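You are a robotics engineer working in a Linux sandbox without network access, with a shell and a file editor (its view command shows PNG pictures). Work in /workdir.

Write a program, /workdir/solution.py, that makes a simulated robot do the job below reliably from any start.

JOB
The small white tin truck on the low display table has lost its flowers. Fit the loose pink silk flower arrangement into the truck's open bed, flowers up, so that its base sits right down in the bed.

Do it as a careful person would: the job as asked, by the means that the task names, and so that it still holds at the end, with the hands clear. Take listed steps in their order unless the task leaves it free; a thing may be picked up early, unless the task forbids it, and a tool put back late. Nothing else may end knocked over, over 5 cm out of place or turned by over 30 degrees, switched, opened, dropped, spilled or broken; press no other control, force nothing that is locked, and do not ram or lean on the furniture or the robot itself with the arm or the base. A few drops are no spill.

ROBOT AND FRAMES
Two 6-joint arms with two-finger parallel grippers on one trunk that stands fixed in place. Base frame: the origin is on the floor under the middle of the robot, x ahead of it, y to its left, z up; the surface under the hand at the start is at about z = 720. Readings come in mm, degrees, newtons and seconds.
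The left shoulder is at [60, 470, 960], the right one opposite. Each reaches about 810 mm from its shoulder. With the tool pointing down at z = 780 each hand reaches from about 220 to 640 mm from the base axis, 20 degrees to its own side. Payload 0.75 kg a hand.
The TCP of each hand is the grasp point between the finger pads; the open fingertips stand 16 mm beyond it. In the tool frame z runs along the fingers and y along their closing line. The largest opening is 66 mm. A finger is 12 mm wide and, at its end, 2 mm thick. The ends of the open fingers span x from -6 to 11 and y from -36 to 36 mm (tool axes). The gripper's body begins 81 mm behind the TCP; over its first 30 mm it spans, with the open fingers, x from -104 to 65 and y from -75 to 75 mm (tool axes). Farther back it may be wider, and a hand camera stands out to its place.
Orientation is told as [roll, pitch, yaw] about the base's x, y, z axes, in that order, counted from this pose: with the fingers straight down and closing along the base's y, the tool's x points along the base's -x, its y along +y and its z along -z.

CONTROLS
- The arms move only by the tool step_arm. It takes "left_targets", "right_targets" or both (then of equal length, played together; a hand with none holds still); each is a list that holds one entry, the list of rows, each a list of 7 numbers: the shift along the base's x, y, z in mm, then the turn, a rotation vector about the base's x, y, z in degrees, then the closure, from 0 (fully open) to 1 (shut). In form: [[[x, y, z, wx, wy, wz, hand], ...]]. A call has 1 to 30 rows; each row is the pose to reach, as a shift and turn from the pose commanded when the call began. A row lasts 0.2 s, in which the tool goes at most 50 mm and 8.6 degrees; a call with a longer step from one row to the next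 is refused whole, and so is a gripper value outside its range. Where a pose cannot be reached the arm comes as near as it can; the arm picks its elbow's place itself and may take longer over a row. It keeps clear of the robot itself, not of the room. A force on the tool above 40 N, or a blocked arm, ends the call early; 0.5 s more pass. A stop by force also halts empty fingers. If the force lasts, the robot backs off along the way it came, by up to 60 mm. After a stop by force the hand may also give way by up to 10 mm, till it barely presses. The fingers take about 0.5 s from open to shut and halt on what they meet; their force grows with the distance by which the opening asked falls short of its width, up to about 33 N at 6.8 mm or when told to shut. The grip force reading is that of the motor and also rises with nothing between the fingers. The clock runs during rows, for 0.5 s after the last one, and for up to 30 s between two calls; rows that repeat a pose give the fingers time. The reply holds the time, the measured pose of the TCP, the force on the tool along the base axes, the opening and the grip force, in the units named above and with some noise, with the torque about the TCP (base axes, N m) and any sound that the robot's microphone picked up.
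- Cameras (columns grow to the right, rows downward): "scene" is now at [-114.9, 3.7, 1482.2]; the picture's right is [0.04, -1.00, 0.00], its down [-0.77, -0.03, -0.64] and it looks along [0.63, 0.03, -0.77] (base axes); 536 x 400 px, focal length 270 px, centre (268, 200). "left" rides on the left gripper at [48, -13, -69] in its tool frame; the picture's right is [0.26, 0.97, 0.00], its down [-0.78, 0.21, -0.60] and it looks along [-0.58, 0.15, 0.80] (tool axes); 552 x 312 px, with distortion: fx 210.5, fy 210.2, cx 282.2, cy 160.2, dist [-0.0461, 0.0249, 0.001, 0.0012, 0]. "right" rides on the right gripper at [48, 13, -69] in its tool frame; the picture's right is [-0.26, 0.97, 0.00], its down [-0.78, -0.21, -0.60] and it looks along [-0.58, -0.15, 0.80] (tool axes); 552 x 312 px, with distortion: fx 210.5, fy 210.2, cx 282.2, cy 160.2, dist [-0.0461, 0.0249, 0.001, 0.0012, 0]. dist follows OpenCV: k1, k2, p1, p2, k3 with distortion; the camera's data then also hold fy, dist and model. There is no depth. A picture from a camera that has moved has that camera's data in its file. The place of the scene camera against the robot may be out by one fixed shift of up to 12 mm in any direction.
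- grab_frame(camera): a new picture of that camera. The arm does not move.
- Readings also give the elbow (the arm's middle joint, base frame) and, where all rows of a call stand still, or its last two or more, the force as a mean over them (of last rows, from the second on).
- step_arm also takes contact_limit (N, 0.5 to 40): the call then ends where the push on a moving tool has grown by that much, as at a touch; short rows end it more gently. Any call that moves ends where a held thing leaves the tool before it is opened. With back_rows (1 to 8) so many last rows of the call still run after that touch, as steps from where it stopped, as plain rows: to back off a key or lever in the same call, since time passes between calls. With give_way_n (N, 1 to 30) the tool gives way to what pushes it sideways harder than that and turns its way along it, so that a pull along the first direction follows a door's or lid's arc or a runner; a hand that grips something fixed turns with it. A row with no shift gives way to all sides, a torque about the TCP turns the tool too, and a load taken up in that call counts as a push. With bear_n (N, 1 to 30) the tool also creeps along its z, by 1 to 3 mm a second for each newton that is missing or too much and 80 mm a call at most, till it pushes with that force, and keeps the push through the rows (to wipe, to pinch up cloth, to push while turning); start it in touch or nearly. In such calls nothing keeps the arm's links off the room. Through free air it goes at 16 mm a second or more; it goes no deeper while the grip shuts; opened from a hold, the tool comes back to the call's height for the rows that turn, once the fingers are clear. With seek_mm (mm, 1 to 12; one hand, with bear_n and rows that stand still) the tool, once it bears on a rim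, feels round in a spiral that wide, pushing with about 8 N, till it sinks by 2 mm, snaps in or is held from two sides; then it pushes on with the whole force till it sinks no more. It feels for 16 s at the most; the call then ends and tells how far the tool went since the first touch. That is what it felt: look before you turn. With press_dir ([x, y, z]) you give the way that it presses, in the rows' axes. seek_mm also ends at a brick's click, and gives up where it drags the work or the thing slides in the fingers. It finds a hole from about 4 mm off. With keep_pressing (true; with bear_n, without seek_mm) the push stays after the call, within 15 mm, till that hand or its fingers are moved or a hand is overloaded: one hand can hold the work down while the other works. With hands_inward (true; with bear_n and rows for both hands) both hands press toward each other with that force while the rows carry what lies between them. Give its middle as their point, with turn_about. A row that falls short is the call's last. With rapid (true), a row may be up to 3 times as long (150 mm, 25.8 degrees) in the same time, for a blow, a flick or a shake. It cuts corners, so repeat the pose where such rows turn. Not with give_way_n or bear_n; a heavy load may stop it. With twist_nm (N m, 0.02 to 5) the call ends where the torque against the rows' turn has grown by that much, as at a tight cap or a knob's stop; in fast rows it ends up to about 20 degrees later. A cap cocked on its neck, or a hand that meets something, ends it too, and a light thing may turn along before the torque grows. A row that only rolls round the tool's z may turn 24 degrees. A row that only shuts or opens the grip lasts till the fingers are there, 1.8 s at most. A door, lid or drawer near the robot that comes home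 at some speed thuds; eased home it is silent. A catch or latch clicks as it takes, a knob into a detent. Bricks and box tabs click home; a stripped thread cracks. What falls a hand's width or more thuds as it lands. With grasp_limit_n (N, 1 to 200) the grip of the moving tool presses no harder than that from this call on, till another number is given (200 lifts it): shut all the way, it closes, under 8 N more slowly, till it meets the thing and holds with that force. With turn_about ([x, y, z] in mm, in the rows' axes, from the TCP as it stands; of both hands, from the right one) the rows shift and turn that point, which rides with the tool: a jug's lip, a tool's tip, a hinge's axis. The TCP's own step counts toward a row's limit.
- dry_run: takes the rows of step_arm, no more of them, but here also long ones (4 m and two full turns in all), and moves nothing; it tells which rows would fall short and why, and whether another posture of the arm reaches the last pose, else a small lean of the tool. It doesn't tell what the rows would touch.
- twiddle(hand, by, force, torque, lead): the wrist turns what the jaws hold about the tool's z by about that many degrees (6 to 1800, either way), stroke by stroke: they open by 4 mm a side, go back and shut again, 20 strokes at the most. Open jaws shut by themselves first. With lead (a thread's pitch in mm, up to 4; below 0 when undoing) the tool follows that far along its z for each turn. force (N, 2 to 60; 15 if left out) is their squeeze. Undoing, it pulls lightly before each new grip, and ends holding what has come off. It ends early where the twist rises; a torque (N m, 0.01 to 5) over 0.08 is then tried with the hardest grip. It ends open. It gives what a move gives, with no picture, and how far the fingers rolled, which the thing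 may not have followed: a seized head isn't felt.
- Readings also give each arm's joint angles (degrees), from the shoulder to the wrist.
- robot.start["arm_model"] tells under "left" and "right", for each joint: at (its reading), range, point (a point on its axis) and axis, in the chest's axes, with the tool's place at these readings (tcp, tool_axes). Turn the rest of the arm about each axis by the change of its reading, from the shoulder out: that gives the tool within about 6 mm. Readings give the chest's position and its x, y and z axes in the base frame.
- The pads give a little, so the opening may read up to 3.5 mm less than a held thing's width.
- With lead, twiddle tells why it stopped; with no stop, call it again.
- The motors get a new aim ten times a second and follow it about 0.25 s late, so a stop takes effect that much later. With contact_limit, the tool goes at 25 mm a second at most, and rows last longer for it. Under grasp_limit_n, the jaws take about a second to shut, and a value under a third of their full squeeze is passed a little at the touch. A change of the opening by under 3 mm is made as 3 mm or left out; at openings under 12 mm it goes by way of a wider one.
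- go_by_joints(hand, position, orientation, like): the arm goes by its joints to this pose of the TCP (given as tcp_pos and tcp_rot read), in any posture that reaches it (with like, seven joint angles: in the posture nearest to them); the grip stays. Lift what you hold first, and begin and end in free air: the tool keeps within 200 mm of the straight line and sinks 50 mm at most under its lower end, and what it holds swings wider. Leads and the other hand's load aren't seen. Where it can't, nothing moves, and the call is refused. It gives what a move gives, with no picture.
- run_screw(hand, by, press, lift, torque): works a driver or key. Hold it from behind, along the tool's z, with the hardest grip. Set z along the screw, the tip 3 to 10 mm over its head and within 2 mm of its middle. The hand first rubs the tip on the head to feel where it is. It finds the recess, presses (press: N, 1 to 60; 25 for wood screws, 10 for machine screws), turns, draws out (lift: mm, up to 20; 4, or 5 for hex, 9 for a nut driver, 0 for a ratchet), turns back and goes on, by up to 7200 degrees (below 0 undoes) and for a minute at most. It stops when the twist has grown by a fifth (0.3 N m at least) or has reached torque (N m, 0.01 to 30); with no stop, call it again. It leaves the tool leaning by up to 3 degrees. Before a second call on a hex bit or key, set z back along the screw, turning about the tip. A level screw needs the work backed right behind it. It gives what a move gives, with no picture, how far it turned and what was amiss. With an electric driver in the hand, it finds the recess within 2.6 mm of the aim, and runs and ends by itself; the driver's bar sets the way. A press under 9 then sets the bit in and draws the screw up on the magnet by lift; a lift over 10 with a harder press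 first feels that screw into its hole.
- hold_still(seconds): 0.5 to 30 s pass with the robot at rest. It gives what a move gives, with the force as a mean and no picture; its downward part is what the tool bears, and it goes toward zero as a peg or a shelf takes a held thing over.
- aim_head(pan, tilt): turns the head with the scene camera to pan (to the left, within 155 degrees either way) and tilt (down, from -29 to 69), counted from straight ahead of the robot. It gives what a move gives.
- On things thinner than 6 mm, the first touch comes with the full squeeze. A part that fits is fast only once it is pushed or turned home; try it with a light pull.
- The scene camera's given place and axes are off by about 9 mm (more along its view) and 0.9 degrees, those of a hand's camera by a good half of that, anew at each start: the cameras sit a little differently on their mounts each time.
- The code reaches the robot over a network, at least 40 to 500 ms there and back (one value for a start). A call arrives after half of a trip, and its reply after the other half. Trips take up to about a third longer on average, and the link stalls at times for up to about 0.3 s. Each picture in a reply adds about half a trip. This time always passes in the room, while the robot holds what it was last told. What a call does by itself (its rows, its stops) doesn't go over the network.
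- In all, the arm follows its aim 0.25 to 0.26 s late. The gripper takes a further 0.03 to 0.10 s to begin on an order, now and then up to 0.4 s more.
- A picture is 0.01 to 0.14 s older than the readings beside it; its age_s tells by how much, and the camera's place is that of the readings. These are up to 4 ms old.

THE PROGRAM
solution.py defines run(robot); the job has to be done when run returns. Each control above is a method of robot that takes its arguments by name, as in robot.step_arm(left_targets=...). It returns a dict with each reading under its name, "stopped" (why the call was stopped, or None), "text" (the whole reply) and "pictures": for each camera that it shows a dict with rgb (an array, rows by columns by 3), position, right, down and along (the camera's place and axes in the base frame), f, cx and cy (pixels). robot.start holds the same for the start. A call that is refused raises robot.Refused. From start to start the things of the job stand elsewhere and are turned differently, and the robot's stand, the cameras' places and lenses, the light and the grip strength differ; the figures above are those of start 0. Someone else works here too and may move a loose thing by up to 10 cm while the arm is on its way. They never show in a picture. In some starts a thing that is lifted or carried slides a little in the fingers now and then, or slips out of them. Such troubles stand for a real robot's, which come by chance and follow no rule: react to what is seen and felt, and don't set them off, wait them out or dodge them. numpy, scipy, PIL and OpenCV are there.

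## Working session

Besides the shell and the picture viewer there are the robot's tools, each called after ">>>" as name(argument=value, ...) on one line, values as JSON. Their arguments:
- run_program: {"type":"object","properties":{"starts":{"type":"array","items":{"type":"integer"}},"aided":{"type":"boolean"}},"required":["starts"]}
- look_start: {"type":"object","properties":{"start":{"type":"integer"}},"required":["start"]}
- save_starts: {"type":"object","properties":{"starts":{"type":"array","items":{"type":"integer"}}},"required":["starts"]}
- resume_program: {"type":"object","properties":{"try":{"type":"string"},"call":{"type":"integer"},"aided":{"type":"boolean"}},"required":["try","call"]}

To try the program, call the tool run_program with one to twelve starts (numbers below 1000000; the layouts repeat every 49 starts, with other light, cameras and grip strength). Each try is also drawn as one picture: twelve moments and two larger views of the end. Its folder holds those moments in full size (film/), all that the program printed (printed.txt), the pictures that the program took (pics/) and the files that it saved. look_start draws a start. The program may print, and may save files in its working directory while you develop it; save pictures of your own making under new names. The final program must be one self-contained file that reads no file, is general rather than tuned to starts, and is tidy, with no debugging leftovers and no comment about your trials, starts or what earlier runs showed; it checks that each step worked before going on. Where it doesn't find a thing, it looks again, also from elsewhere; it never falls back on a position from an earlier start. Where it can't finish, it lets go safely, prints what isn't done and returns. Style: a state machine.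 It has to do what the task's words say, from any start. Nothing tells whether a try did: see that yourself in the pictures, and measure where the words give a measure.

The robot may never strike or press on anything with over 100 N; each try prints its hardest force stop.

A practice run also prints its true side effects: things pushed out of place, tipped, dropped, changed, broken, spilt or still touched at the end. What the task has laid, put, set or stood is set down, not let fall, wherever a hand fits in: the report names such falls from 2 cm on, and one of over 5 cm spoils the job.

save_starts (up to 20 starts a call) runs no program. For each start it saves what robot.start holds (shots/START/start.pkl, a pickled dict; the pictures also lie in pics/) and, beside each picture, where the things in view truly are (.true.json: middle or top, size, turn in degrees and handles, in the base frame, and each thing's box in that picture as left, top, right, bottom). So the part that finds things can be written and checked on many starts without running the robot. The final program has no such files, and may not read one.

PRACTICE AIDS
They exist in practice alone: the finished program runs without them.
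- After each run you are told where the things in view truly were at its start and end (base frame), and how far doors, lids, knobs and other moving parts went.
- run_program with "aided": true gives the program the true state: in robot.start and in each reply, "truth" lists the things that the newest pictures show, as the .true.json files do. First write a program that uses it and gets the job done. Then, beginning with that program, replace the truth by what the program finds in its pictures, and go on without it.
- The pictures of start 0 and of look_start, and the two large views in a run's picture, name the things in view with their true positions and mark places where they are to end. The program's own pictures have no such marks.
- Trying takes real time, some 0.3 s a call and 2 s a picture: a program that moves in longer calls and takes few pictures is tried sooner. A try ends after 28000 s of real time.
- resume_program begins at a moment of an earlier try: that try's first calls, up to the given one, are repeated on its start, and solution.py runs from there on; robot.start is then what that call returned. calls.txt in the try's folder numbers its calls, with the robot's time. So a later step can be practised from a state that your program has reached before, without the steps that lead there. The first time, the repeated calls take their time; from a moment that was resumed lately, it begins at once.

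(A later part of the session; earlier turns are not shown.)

```bash
cd /workdir/dev; cat edge.py block.py truck.py fing.py
```

```text
# ---------------------------------------------------------------- edge models

# Kinds of edge: lighter on the left of the way it runs; a thin dark line; any change; much darker on the right.
STEP, SEAM, CORNER, OUTLINE = range(4)


class Edges:
    """Points on a thing's edges. One shows if its face looks at the camera and the face behind it doesn't."""

    def __init__(self, chains, spacing):
        rows = []
        for kind, face, behind, corners in chains:
            corners = np.array(corners, float)
            for a, b in zip(corners[:-1], corners[1:]):
                count = max(1, round(size(b - a) / spacing))
                rows += [[kind, *(a + (k + 0.5) / count * (b - a)), *unit(b - a), *face, *behind] for k in range(count)]
        rows = np.array(rows)
        self.kinds = rows[:, 0].astype(int)
        self.points, self.tangents, self.faces, self.behind = np.split(rows[:, 1:], 4, axis=1)

    def seen(self, view, frame):
        """The indices of the points that show, their pixels, and the step to the left of each edge."""
        sight = unit(carry(inverse(frame), view.eye) - self.points)
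        points = carry(frame, self.points)
        pixels, normals = across(view, points, self.tangents @ frame[:3, :3].T)
        shown = (((sight * self.faces).sum(1) > 0.25) & ((sight * self.behind).sum(1) <= 0)
                 & (np.abs((sight * self.tangents).sum(1)) < 0.95) & (view.depth(points) > 30) & view.shows(pixels, 4))
        return np.flatnonzero(shown), pixels[shown], normals[shown]


def across(view, points, tangents):
    """The pixels of points on lines, and the unit step to the left of each line in the picture."""
    pixels = view.project(points)
    way = unit(view.project(points + tangents) - pixels)
    return pixels, np.stack([way[..., 1], -way[..., 0]], -1)


def snap(view, kinds, pixels, normals, reach):
    """The pixel near each of these where the picture has that kind of edge, and whether it is distinct."""
    steps = np.arange(-reach - 3, reach + 3.01, 0.5)
    line = pixels[:, None] + steps[:, None] * normals[:, None]
    along = normals[:, None, ::-1] * [1, -1]
    profile = sum(sample(view.grey, line + k * along) for k in (-1.2, 0, 1.2)) / 3
    rise = gaussian_filter1d(profile, 1.2, order=1) * 6
    dip = gaussian_filter1d(profile - profile.mean(1, keepdims=True), 1.8, order=2) * 16
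    stark = np.roll(profile, 4, axis=1) < 0.6 * np.roll(profile, -4, axis=1)
    response = np.choose(kinds[:, None], [rise, dip, np.abs(rise), rise * stark])[:, 5:-5]
    steps = steps[5:-5]
    before, here, after = response[:, :-2], response[:, 1:-1], response[:, 2:]
    peaks = np.where((here >= before) & (here > after), here, 0)
    best = np.arange(len(pixels)), (peaks * np.exp(-0.5 * (steps[1:-1] / reach) ** 2)).argmax(1)
    between = 0.25 * (before - after)[best] / np.minimum((before - 2 * here + after)[best], -1e-6)
    offset = steps[1:-1][best[1]] + np.clip(between, -0.25, 0.25)
    return pixels + normals * offset[:, None], peaks[best] > 4


def match_edges(view, edges, frame, reach):
    """A function that gives a pose's misfit to the edges found near this pose, and how many should show."""
    index, pixels, normals = edges.seen(view, frame)
    found, distinct = snap(view, edges.kinds[index], pixels, normals, reach)
    points, found, normals = edges.points[index[distinct]], found[distinct], normals[distinct]
    return lambda f: ((view.project(carry(f, points)) - found) * normals).sum(1), len(index)


def agreement(error):
    return np.exp(-(error / 0.7) ** 2).sum()


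def slide_edges(view, edges, guesses, reach, stride):
    """Slide each guessed pose over the picture to where its edges run the picture's way; best first."""
    spread = 0.6 * stride + 0.4
    outlines = (edges.kinds == OUTLINE).all()
    if outlines:
        light = 1 / (1 + (0.4 * np.percentile(view.grey, 80) / (view.rgb[..., 0] + 1)) ** 4)
        field = np.dstack(slopes(light, 1.5 * spread))
    else:
        gx, gy = slopes(view.grey, 0.7)
        field = blur(np.dstack([gx * gx - gy * gy, 2 * gx * gy]), spread) / (blur(gx * gx + gy * gy, spread) + 2)[..., None]
    field = np.pad(field, ((reach, reach), (reach, reach), (0, 0))).astype(np.float32)
    windows = sliding_window_view(field, (2 * reach + 1, 2 * reach + 1), (0, 1))[..., ::stride, ::stride]
    ranked = []
    for frame in guesses:
        index, pixels, normals = edges.seen(view, frame)
        if len(index) < 20:
            continue
        ways = normals if outlines else np.c_[normals[:, 0] ** 2 - normals[:, 1] ** 2, 2 * normals.prod(1)]
        cols, rows = pixels.round().astype(int).T
        votes = np.tensordot(ways.astype(np.float32), windows[rows, cols], 2) / np.sqrt(len(index))
        shift = np.array(np.unravel_index(votes.argmax(), votes.shape))[::-1] * stride - reach
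        ranked.append((votes.max(), frame, pixels.mean(0), shift))
    ranked.sort(key=lambda entry: -entry[0])
    for _, frame, pixel, shift in ranked:
        before, after = view.rays([pixel, pixel + shift])
        yield shifted(frame, (after - before) * view.depth(carry(frame, edges.points.mean(0))))


# ---------------------------------------------------------------- the arrangement's block, seen from the side

def block_outline(half_length, half_width):
    """Each side's bottom edge, and its upright edges where the next side is turned away."""
    chains = []
    for quarter in range(4):
        side = upright(np.zeros(3), 90 * quarter)
        out, half = (half_width, half_length) if quarter % 2 else (half_length, half_width)
        face, left = side[:3, 0], side[:3, 1]
        chains += [(OUTLINE, face, (0, 0, -1), carry(side, [(out, half - 5, 0), (out, 5 - half, 0)])),
                   (OUTLINE, face, -left, carry(side, [(out, -half, 4), (out, -half, 40)])),
                   (OUTLINE, face, left, carry(side, [(out, half, 40), (out, half, 4)]))]
    return Edges(chains, 3)


BLOCK_OUTLINE = block_outline(52.4, 34.9)


def fit_block(view, dots, frame, reaches=(4, 3, 2, 1.5)):
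    """Refine the arrangement's pose by its outline and blossoms; also gives the share of the outline that agrees."""
    for reach in reaches:
        outline_misfit, count = match_edges(view, BLOCK_OUTLINE, frame, reach)
        places, pixels = match_blossoms(view, dots, frame, reach)
        misfit = lambda f: np.r_[outline_misfit(f), (view.project(carry(f, places)) - pixels).ravel()]
        frame = adjust(frame, BLOCK / [np.inf, np.inf, 2], misfit, [10, 10, 10, 4, 4, 4], 0.3 * reach)
    return frame, agreement(outline_misfit(frame)) / max(count, 40)


def locate_block(view, frame):
    """Look for the hanging arrangement near this pose; it may have swung about its fern."""
    dots = dots_near(view, carry(frame, FLOWER_MIDDLE))
    sight = frame[:3, 3] - view.eye
    guesses = (shifted(frame @ pose(FERN, (roll, pitch, 0)) @ pose(-FERN), farther * sight)
               for farther in (-0.06, 0, 0.06) for roll in (-4, 0, 4) for pitch in (-4, 0, 4, 8, 13))
    fits = [fit_block(view, dots, guess)
            for guess in itertools.islice(slide_edges(view, BLOCK_OUTLINE, guesses, 36, 2), 3)]
    return max(fits, key=lambda fit: fit[1], default=(None, 0.0))


# ---------------------------------------------------------------- the truck
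# Its frame: origin on the table under the middle of the bed, x toward the cab.

BED_FLOOR, BED_RIM = 31.0, 87.0
BED = np.array([113.0, 79.0])
TRUCK_MIDDLE = np.array([50.0, 0.0, 70.0])
UP, RIGHT, REAR, NONE = (0, 0, 1), (0, -1, 0), (-1, 0, 0), (0, 0, 0)


def wheel(x):
    angles = np.radians(np.arange(60, -241, -25))
    return np.c_[x + 18 * np.cos(angles), np.full(len(angles), -60), 27 + 18 * np.sin(angles)]


def with_left_side(chains):
    mirror = np.array([1, -1, 1])
    return [(kind, face * side, NONE, (corners * side)[::side[1]])
            for kind, face, corners in chains for side in (np.abs(mirror), mirror)]


TRUCK_MARKS = with_left_side([
    (STEP, UP, [(42, -39.6, 86.7), (-56.7, -39.6, 86.7), (-56.7, 0, 86.7)]),           # rim
    (STEP, RIGHT, wheel(-8.7)), (STEP, RIGHT, wheel(177.6)),
    (STEP, RIGHT, [(120, -39.5, 97.8), (69, -39.5, 97.8)]),                             # window
    (STEP, RIGHT, [(67.9, -42, 100), (67.9, -42, 135.1), (112, -42, 135.1)]),
    (SEAM, RIGHT, [(57.9, -42, 34), (57.9, -42, 83)]),                                  # door
    (SEAM, RIGHT, [(134, -42, 60), (134, -42, 94)]),
    (SEAM, RIGHT, [(75, -43.4, 84.3), (88, -43.4, 84.3)]),
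    (SEAM, RIGHT, [(152, -38.7, 82.4), (198, -38.7, 82.4)]),                            # hood
    (STEP, RIGHT, [(40, -61.7, 24.6), (135, -61.7, 24.6)]),                             # running board
    (SEAM, REAR, [(56.7, 0, 135.5), (56.7, -38, 135.5)]),                               # cab
    (CORNER, REAR, [(56.7, -41.8, 93), (56.7, -41.8, 130)]),
    (STEP, REAR, [(-59.3, 0, 70.1), (-59.3, -15, 70.1), (-59.3, -15, 61.5)]),           # price label
    (SEAM, REAR, [(-59.3, 0, 54.1), (-59.3, -11, 54.1)]),
    (STEP, REAR, [(-59.3, 0, 27), (-59.3, -40, 27)]),                                   # tailgate
    (CORNER, REAR, [(-59.3, -42.3, 45), (-59.3, -42.3, 83)]),
])
TRUCK_TOP = with_left_side([
    (CORNER, UP, [(-45, -62, 53), (28, -62, 53)]), (CORNER, UP, [(148, -62, 53), (212, -62, 53)]),   # fenders
    (CORNER, UP, [(60, 0, 143), (60, -40, 143), (117, -40, 143), (117, 0, 143)]),                    # roof
])
TRUCK = Edges(TRUCK_MARKS, 4)
TRUCK_ROUGHLY = Edges(TRUCK_MARKS + TRUCK_TOP, 12)


def fit_truck(view, frame, reaches=(4, 3, 2, 1.5)):
    """Refine the truck's pose; also gives how many more of its edge points agree than would by chance."""
    for reach in reaches:
        misfit, count = match_edges(view, TRUCK, frame, reach)
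        frame = adjust(frame, TRUCK_MIDDLE, misfit, [10, 10, 10, 3, 3, 3], 0.3 * reach)
    return frame, agreement(misfit(frame)) - 0.35 * count


def best_truck(view, guesses, reach, stride):
    slid = itertools.islice(slide_edges(view, TRUCK_ROUGHLY, guesses, reach, stride), 10)
    fits = [fit_truck(view, frame) for frame in slid]
    if not fits:
        return None, 0.0
    return fit_truck(view, max(fits, key=lambda fit: fit[1])[0], (2, 1.5))


def search_truck(view, table):
    """Look for the truck in the whole picture, wherever an arm could reach it."""
    height, width = view.grey.shape
    pixels = np.mgrid[20:width:40, 20:height:40].reshape(2, -1).T
    places = view.at_height(pixels, table + TRUCK_MIDDLE[2])
    places = places[(places[:, 0] > 200) & (size(places[:, :2], axis=1) < 750)]
    guesses = (upright(place, yaw) @ pose(-TRUCK_MIDDLE) for place in places for yaw in range(-180, 180, 9))
    return best_truck(view, guesses, 22, 2)


def locate_truck(view, frame):
    """Look for the truck near this pose."""
    middle = carry(frame, TRUCK_MIDDLE)
    sight = middle - view.eye
    guesses = (pose(middle + farther * sight, roll * unit(sight)) @ upright(np.zeros(3), yaw) @ pose(-middle) @ frame
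               for farther in (-0.1, -0.05, 0, 0.05, 0.1) for roll in (-5, 0, 5) for yaw in (-10, -5, 0, 5, 10))
    return best_truck(view, guesses, 48, 2)


def track_truck(view, frame):
    """Like locate_truck, but quick where the truck is nearly where it is expected."""
    fit = fit_truck(view, frame, (3, 2, 1.5))
    if fit[1] < 70:
        fit = max(fit, best_truck(view, [frame], 30, 2), key=lambda fit: fit[1])
    return fit if fit[1] >= 70 else max(fit, locate_truck(view, frame), key=lambda fit: fit[1])


# ---------------------------------------------------------------- the fingers in the hand's picture

# Outline of an open finger's end in the tool frame; the other finger is its mirror image in y.
FINGER = np.array([[13.6, 41.4, -5.0], [10.7, 32.2, 12.2], [0.9, 31.9, 11.7], [-5.2, 33.6, -5.0]])


def outline(corners, count=10):
    """Points along a chain of corners, and the chain's direction at each."""
    along = np.linspace(0.15, 0.85, count)[:, None]
    points = [a + along * (b - a) for a, b in zip(corners[:-1], corners[1:])]
    return np.concatenate(points), np.repeat(unit(np.diff(corners, axis=0)), count, axis=0)


def snap_to_steps(image, pixels, normals, reach):
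    """The strongest rise of brightness along each normal: its pixel and its height."""
    steps = np.arange(-reach - 1.5, reach + 1.51, 0.25)
    profile = sample(image, pixels[:, None] + steps[:, None] * normals[:, None])
    rise, steps = profile[:, 6:] - profile[:, :-6], steps[3:-3]
    top = rise.max(1, keepdims=True)
    weight = np.maximum(rise - 0.6 * top, 0) * (np.abs(steps - steps[rise.argmax(1), None]) < 1.6) + 1e-9
    return pixels + normals * ((weight * steps).sum(1) / weight.sum(1))[:, None], top[:, 0]


def calibrate_mount(picture, mount):
    """The camera's pose in the tool frame, from the open fingers' outline, and the share of it that is seen."""
    view = View(picture, mount)
    sides = outline(FINGER[::-1]), outline(FINGER * [1, -1, 1])
    points, tangents = (np.concatenate(part) for part in zip(*sides))
    shifts = np.array(list(itertools.product(np.arange(-18, 18.1, 1.2), repeat=3)))
    pixels, normals = across(view, points + shifts[:, None], tangents)
    contrast = sample(view.log_grey, pixels + 2 * normals) - sample(view.log_grey, pixels - 2 * normals)
    tool = pose(shifts[np.clip(contrast, -0.3, 0.6).sum(1).argmax()])
    for reach in (3, 2):
        pixels, normals = across(view, carry(tool, points), tangents)
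        found, rise = snap_to_steps(view.rgb.mean(2), pixels, normals, reach)
        clear = rise > 10
        misfit = lambda f: ((view.project(carry(f, points)) - found) * normals).sum(1)[clear]
        tool = adjust(tool, np.zeros(3), misfit, [5, 5, 5, 0.1, 0.1, 0.1], 0.5)
    return inverse(tool) @ mount, np.sum(np.abs(misfit(tool)) < 1) / len(points)
```

```bash
cd /workdir/dev; cat arms.py plan.py
```

```text
# ---------------------------------------------------------------- the arms

HANDS = ("left", "right")
OTHER = dict(zip(HANDS, HANDS[::-1]))
OPEN, AJAR, SHUT = 0.0, 0.55, 1.0
SHOULDER = np.array([60.0, -470.0, 960.0])          # the right one; the left arm is reckoned as its mirror image
MIRROR = {"left": np.diag([1.0, -1, 1, 1]), "right": np.eye(4)}
UPPER_ARM, FOREARM, WRIST_TO_TCP, ELBOW_CRANK = 305.9, 300.0, 199.7, 11.23
JOINT_LOW, JOINT_HIGH = np.array([-100, -95, 24, -110, 12, -165]), np.array([120, 66, 165, 110, 120, 165])
JOINT_PLAY = np.array([0.22, 1.15, 0.55, 0.15, 0.3, 0.2])      # how far friction lets each joint trail its aim
DOWN = pose(turn=np.diag([-1.0, 1.0, -1.0]))
QUARTER = Rotation.from_euler("y", 90, degrees=True)


def pointing(position, heading, lean):
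    """A tool pose whose fingers lean from straight down toward the heading, with the camera behind them."""
    return upright(position, heading) @ pose(turn=(0, -lean, 0)) @ DOWN


def joints_for(hand, tool):
    """The six joint angles that put the tool there; the arm is stretched where that is too far."""
    tool = MIRROR[hand] @ tool @ MIRROR[hand]
    wrist = tool[:3, 3] - WRIST_TO_TCP * tool[:3, 2] - SHOULDER
    span = np.clip(size(wrist), 50, UPPER_ARM + FOREARM - 0.01)
    base = np.degrees(np.arctan2(wrist[1], wrist[0]))
    rise = np.degrees(np.arctan2(wrist[2], size(wrist[:2])))
    at_shoulder = np.degrees(np.arccos((UPPER_ARM ** 2 + span ** 2 - FOREARM ** 2) / (2 * UPPER_ARM * span)))
    at_elbow = np.degrees(np.arccos((UPPER_ARM ** 2 + FOREARM ** 2 - span ** 2) / (2 * UPPER_ARM * FOREARM)))
    shoulder, elbow = 90 - ELBOW_CRANK - rise - at_shoulder, 180 + ELBOW_CRANK - at_elbow
    forearm = Rotation.from_euler("ZY", [base, shoulder + elbow - 90], degrees=True)
    in_forearm = forearm.inv() * Rotation.from_matrix(tool[:3, :3]) * QUARTER.inv()
    return np.r_[base, shoulder, elbow, in_forearm.as_euler("XYX", degrees=True)]


def tool_at(hand, joints):
    base, shoulder, elbow = joints[:3]
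    upper = Rotation.from_euler("ZY", [base, shoulder + ELBOW_CRANK - 90], degrees=True)
    forearm = Rotation.from_euler("ZY", [base, shoulder + elbow - 90], degrees=True)
    axes = (forearm * Rotation.from_euler("XYX", joints[3:], degrees=True) * QUARTER).as_matrix()
    position = SHOULDER + upper.apply([UPPER_ARM, 0, 0]) + forearm.apply([FOREARM, 0, 0]) + WRIST_TO_TCP * axes[:, 2]
    return MIRROR[hand] @ pose(position, axes) @ MIRROR[hand]


def leeway(hand, tool):
    """By how many degrees the tightest joint stays inside its comfortable range; below 0 if out of reach."""
    joints = joints_for(hand, tool)
    return min((joints - JOINT_LOW).min(), (JOINT_HIGH - joints).min())


def route(hand, stops, speed, turn_rate):
    """Tool poses 0.2 s apart on straight lines through the stops, starting and ending gently."""
    joints = np.array([joints_for(hand, stop) for stop in stops])
    places = np.array([stop[:3, 3] for stop in stops])
    times = np.maximum(size(np.diff(places, axis=0), axis=1) / speed,
                       size(np.diff(joints[:, [0, 3, 4, 5]], axis=0), axis=1) / turn_rate)
    times = np.r_[0, np.cumsum(times + 1e-3)]
    share = np.linspace(0, 1, int(times[-1] / 0.2) + 3)[1:]
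    moments = times[-1] * np.minimum(share * (0.6 + share * (2.05 - 1.65 * share)), 1)
    between = interp1d(times, np.c_[places, joints], axis=0)(moments)
    return [pose(row[:3], tool_at(hand, row[3:])[:3, :3]) for row in between]


def row_steps(start, goal):
    """Poses on the way to the goal, no farther apart than a row may step."""
    shift, turn = np.split(step_between(start, goal), 2)
    count = int(max(size(shift) / 48, size(turn) / 8.2)) + 1
    return [pose(start[:3, 3] + share * shift, pose(turn=share * turn)[:3, :3] @ start[:3, :3])
            for share in np.arange(1, count + 1) / count]


class Body:
    """The robot with its latest readings.

    The hands truly stand some degrees off their readings, so tool poses here include what the pictures have shown
    of that bias. Moves are aimed from the measured pose and lead each joint by its play."""

    def __init__(self, robot):
        self.robot = robot
        self.reading = robot.start
        self.closure = dict.fromkeys(HANDS, OPEN)
        self.lead = {hand: np.zeros(6) for hand in HANDS}
        self.bias = {hand: np.eye(3) for hand in HANDS}
        self.mount, self.mount_trust = {}, {}
        for hand in HANDS:
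            picture = robot.start["pictures"][hand]
            self.mount[hand], self.mount_trust[hand] = inverse(self.tool(hand)) @ View(picture).frame, 0.5
            self.check_mount(hand, picture)

    def check_mount(self, hand, picture):
        if self.mount_trust[hand] < 0.9 and self.closure[hand] == OPEN:
            mount, trust = calibrate_mount(picture, self.mount[hand])
            if trust > self.mount_trust[hand]:
                self.mount[hand], self.mount_trust[hand] = mount, trust

    def tool_read(self, hand):
        turn = Rotation.from_euler("xyz", self.reading[hand + "_tcp_rot"], degrees=True)
        return pose(self.reading[hand + "_tcp_pos"], turn.as_matrix()) @ DOWN

    def tool(self, hand):
        return turned(self.tool_read(hand), self.bias[hand])

    def gap(self, hand):
        return self.reading[hand + "_finger_gap"]

    def reaches(self, hand, *tools, spare=2):
        return all(leeway(hand, turned(tool, self.bias[hand].T)) >= spare for tool in tools)

    def look(self, camera):
        picture = self.robot.grab_frame(camera=camera)["pictures"][camera]
        if camera not in HANDS:
            return View(picture)
        self.check_mount(camera, picture)
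        return View(picture, self.tool(camera) @ self.mount[camera])

    def learn_bias(self, hand, seen, yaw=None):
        """Take up the bias shown by a thing that stands level (at that yaw); gives the thing's corrected pose."""
        turn = upright(np.zeros(3), yaw_of(seen) if yaw is None else yaw)[:3, :3] @ seen[:3, :3].T
        self.bias[hand] = turn @ self.bias[hand]
        tcp = self.tool(hand)[:3, 3]
        return pose(tcp, turn) @ shifted(seen, -tcp)

    def send(self, rows, **options):
        targets = {hand + "_targets": [[[*map(float, row), self.closure[hand]] for row in rows[hand]]] for hand in rows}
        self.reading = self.robot.step_arm(**targets, **options)
        return not self.reading["stopped"]

    def set_fingers(self, hand, closure):
        self.closure[hand] = closure
        self.send({hand: np.zeros((2, 6))})

    def aims_through(self, hand, goals, speed, turn_rate):
        """The poses to aim at row by row, from the present one on, and the joint angles aimed at in the end."""
        aims = [self.tool_read(hand)]
        joints, lead = joints_for(hand, aims[0]), self.lead[hand]
        for tool in route(hand, aims + [turned(goal, self.bias[hand].T) for goal in goals], speed, turn_rate):
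            joints, before = joints_for(hand, tool), joints
            lead = np.clip(lead + 8 * (joints - before), -JOINT_PLAY, JOINT_PLAY)
            aims += row_steps(aims[-1], tool_at(hand, joints + lead - self.lead[hand]))
        return aims, joints + lead

    def move(self, paths, speed=160, turn_rate=36, **options):
        """Take each of these hands through its list of tool poses; False if something stopped the arms."""
        plans = {hand: self.aims_through(hand, goals, speed, turn_rate) for hand, goals in paths.items()}
        count = max(len(aims) for aims, _ in plans.values())
        for first in range(0, count - 1, 30):
            parts = {hand: (aims + aims[-1:] * count)[first:min(first + 31, count)] for hand, (aims, _) in plans.items()}
            if not self.send({hand: [step_between(part[0], aim) for aim in part[1:]] for hand, part in parts.items()},
                             **options):
                self.lead.update({hand: np.zeros(6) for hand in paths})
                return False
        for hand, (_, aimed) in plans.items():
            self.lead[hand] = np.clip(aimed - joints_for(hand, self.tool_read(hand)), -JOINT_PLAY, JOINT_PLAY)
        return True

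    def settle(self, hand, goal, **options):
        """Go slowly to this pose, and once more if the hand came to rest beside it."""
        for _ in range(2):
            if not self.move({hand: [goal]}, speed=40, turn_rate=12, **options):
                return False
            if size(step_between(self.tool(hand), goal)) < 1.5:
                break
        return True


# ---------------------------------------------------------------- planning

TABLE = 720.0
PLATFORM_EDGE = 180.0               # the robot's own platform reaches this far over the table
# The arrangement is held by its upright fern, the only part that is both narrow and firm: (heading, lean) of the hand.
FERN = np.array([-39.5, 2.3, 115.0])
FERN_FORWARD = np.array([0.93, -0.36, 0.0])
GRIPS = [(-21, 10), (-21, 0), (159, 0), (-21, 20), (159, -10), (159, 10), (-21, -10), (159, -20),
         (-21, 27), (159, -27), (-21, 34)]
EASY_LEAN = 20                      # plans for later keep the steeper leans in reserve
FOOTPRINT = np.array([(x, side * y, 0) for side in (1, -1) for x, y in
                      [(-87, 10), (-82, 35), (-70, 60), (-45, 68), (-20, 72), (15, 68), (45, 62), (70, 60), (93, 52)]])
# Poses of the arrangement in the truck's frame.
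ARRIVAL = pose([-25, 0, BED_RIM + 28])
HOVER = pose([1, 0, BED_RIM + 10])
SEATED = pose([1, 0, BED_FLOOR])
SKIM = 16.0                         # how high it is carried while it is moved about on the table

Plan = namedtuple("Plan", "hand grip path into_bed")


def grip_pose(heading, lean):
    """The tool's pose in the arrangement's frame: fingertips at the fern's foot, pads across its thickest part."""
    tips = FERN + upright(np.zeros(3), heading)[:3, 0] * 0.2 * lean
    return pointing(tips, heading, lean) @ pose([-5, 0, -12])


def raised(frame, height):
    return shifted(frame, [0, 0, height])


def bearing(hand, place):
    """The heading from that arm's shoulder to the place."""
    x, y = (place - carry(MIRROR[hand], SHOULDER))[:2]
    return np.degrees(np.arctan2(y, x))


def parking(hand):
    place = carry(MIRROR[hand], [300, -350, 1060])
    return pointing(place, bearing(hand, place), 0)


def facing(body, hand, tool, target, distance):
    """The tool moved, without turning, to where its camera has the target ahead of the fingertips."""
    mount = body.mount[hand]
    sight = mount[:3, :3] @ unit(np.array([0, -0.33, 1]))
    return pose(target, tool[:3, :3]) @ pose(-distance * sight - mount[:3, 3])


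def vantages(body, hand, target, headings, leans, distances):
    """Tool poses within reach that show the target."""
    tools = (facing(body, hand, pointing(target, heading, lean), target, distance)
             for distance, lean, heading in itertools.product(distances, leans, headings))
    return (tool for tool in tools if body.reaches(hand, tool, spare=6))


def hands_apart(tool, other):
    return size(carry(tool, [0, 0, -110]) - carry(other, [0, 0, -110]))


def clearance(flowers, truck):
    """How far the arrangement's outline stays from the truck and the platform."""
    points = carry(flowers, FOOTPRINT)
    beyond = np.abs(carry(inverse(truck), points)[:, :2] - [88, 0]) - [150, 64]
    return min(size(np.maximum(beyond, 0), axis=1).min(), points[:, 0].min() - PLATFORM_EDGE)


def way_to_bed(flowers, truck):
    """The arrangement's poses on the way up and over the bed, coming from behind the cab."""
    start = inverse(truck) @ flowers
    x, y = start[:2, 3]
    height = ARRIVAL[2, 3] - (start[2, 3] if start[2, 3] > BED_FLOOR / 2 else 0)
    beside = upright([min(x, -35), np.clip(y, -110, 110), start[2, 3] + height], yaw_of(start) / 2)
    arrival = raised(ARRIVAL, start[2, 3] + height - ARRIVAL[2, 3])
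    return [raised(flowers, height - 15), truck @ beside, truck @ arrival]


def plan_placing(body, hand, flowers, truck, steepest):
    """A plan for that hand to take the arrangement straight into the bed, if that is a short way that it can go."""
    start = inverse(truck) @ flowers
    if abs(yaw_of(start)) > 50 or start[0, 3] > 60 or size(start[:2, 3]) > 290:
        return None
    path = way_to_bed(flowers, truck)
    stops = [flowers, raised(flowers, 55), *path, truck @ HOVER, truck @ SEATED]
    for heading, lean in GRIPS:
        grip = grip_pose(heading, lean)
        if abs(lean) <= steepest and body.reaches(hand, *(stop @ grip for stop in stops)):
            return Plan(hand, grip, path, True)
    return None


def staging_spots(body, flowers, truck):
    """Poses on the table near the truck from which a hand can take the arrangement into the bed; best first."""
    spots = []
    for x, y, yaw in itertools.product(range(-220, 61, 20), range(-220, 221, 20), range(-30, 31, 15)):
        spot = truck @ upright([x, y, 0], yaw)
        spot[2, 3] = flowers[2, 3]
        if clearance(spot, truck) >= 35:
            cost = size([x, y]) + abs(yaw) + 0.2 * size(spot[:3, 3] - flowers[:3, 3]) - min(clearance(spot, truck), 55) * 2
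            spots.append((cost, spot))
    spots.sort(key=lambda entry: entry[0])
    return (spot for _, spot in spots if any(plan_placing(body, hand, spot, truck, EASY_LEAN) for hand in HANDS))


def skimming_ways(flowers, spot, truck):
    """Paths just over the table from the arrangement's pose to the spot that keep clear of the truck."""
    turn = wrapped(yaw_of(spot) - yaw_of(flowers))
    least = min(25, clearance(flowers, truck) - 4)
    away = unit((flowers[:3, 3] - carry(truck, TRUCK_MIDDLE)) * [1, 1, 0])
    for detour, angle in itertools.product((0, 30, 60), (turn, turn - 360 * np.sign(turn))):
        shares = np.linspace(0, 1, max(6, int(abs(angle) / 20) + 2))
        path = [upright(flowers[:3, 3] + share * (spot - flowers)[:3, 3] + detour * np.sin(np.pi * share) * away,
                        yaw_of(flowers) + share * angle) for share in shares]
        if abs(angle) < 240 and min(clearance(stop, truck) for stop in path) >= least:
            yield path


def plan_staging(body, flowers, truck, hands):
    """A plan to move the arrangement along the table to a staging spot."""
    picks = [(hand, grip) for hand in hands for grip in itertools.starmap(grip_pose, GRIPS)
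             if body.reaches(hand, flowers @ grip, raised(flowers, 55) @ grip)]
    for spot in itertools.islice(staging_spots(body, flowers, truck), 60 if picks else 0):
        for path, (hand, grip) in itertools.product(skimming_ways(flowers, spot, truck), picks):
            if body.reaches(hand, *(raised(stop, SKIM) @ grip for stop in path[::-1]), raised(spot, 55) @ grip):
                return Plan(hand, grip, path, False)
    return None
```

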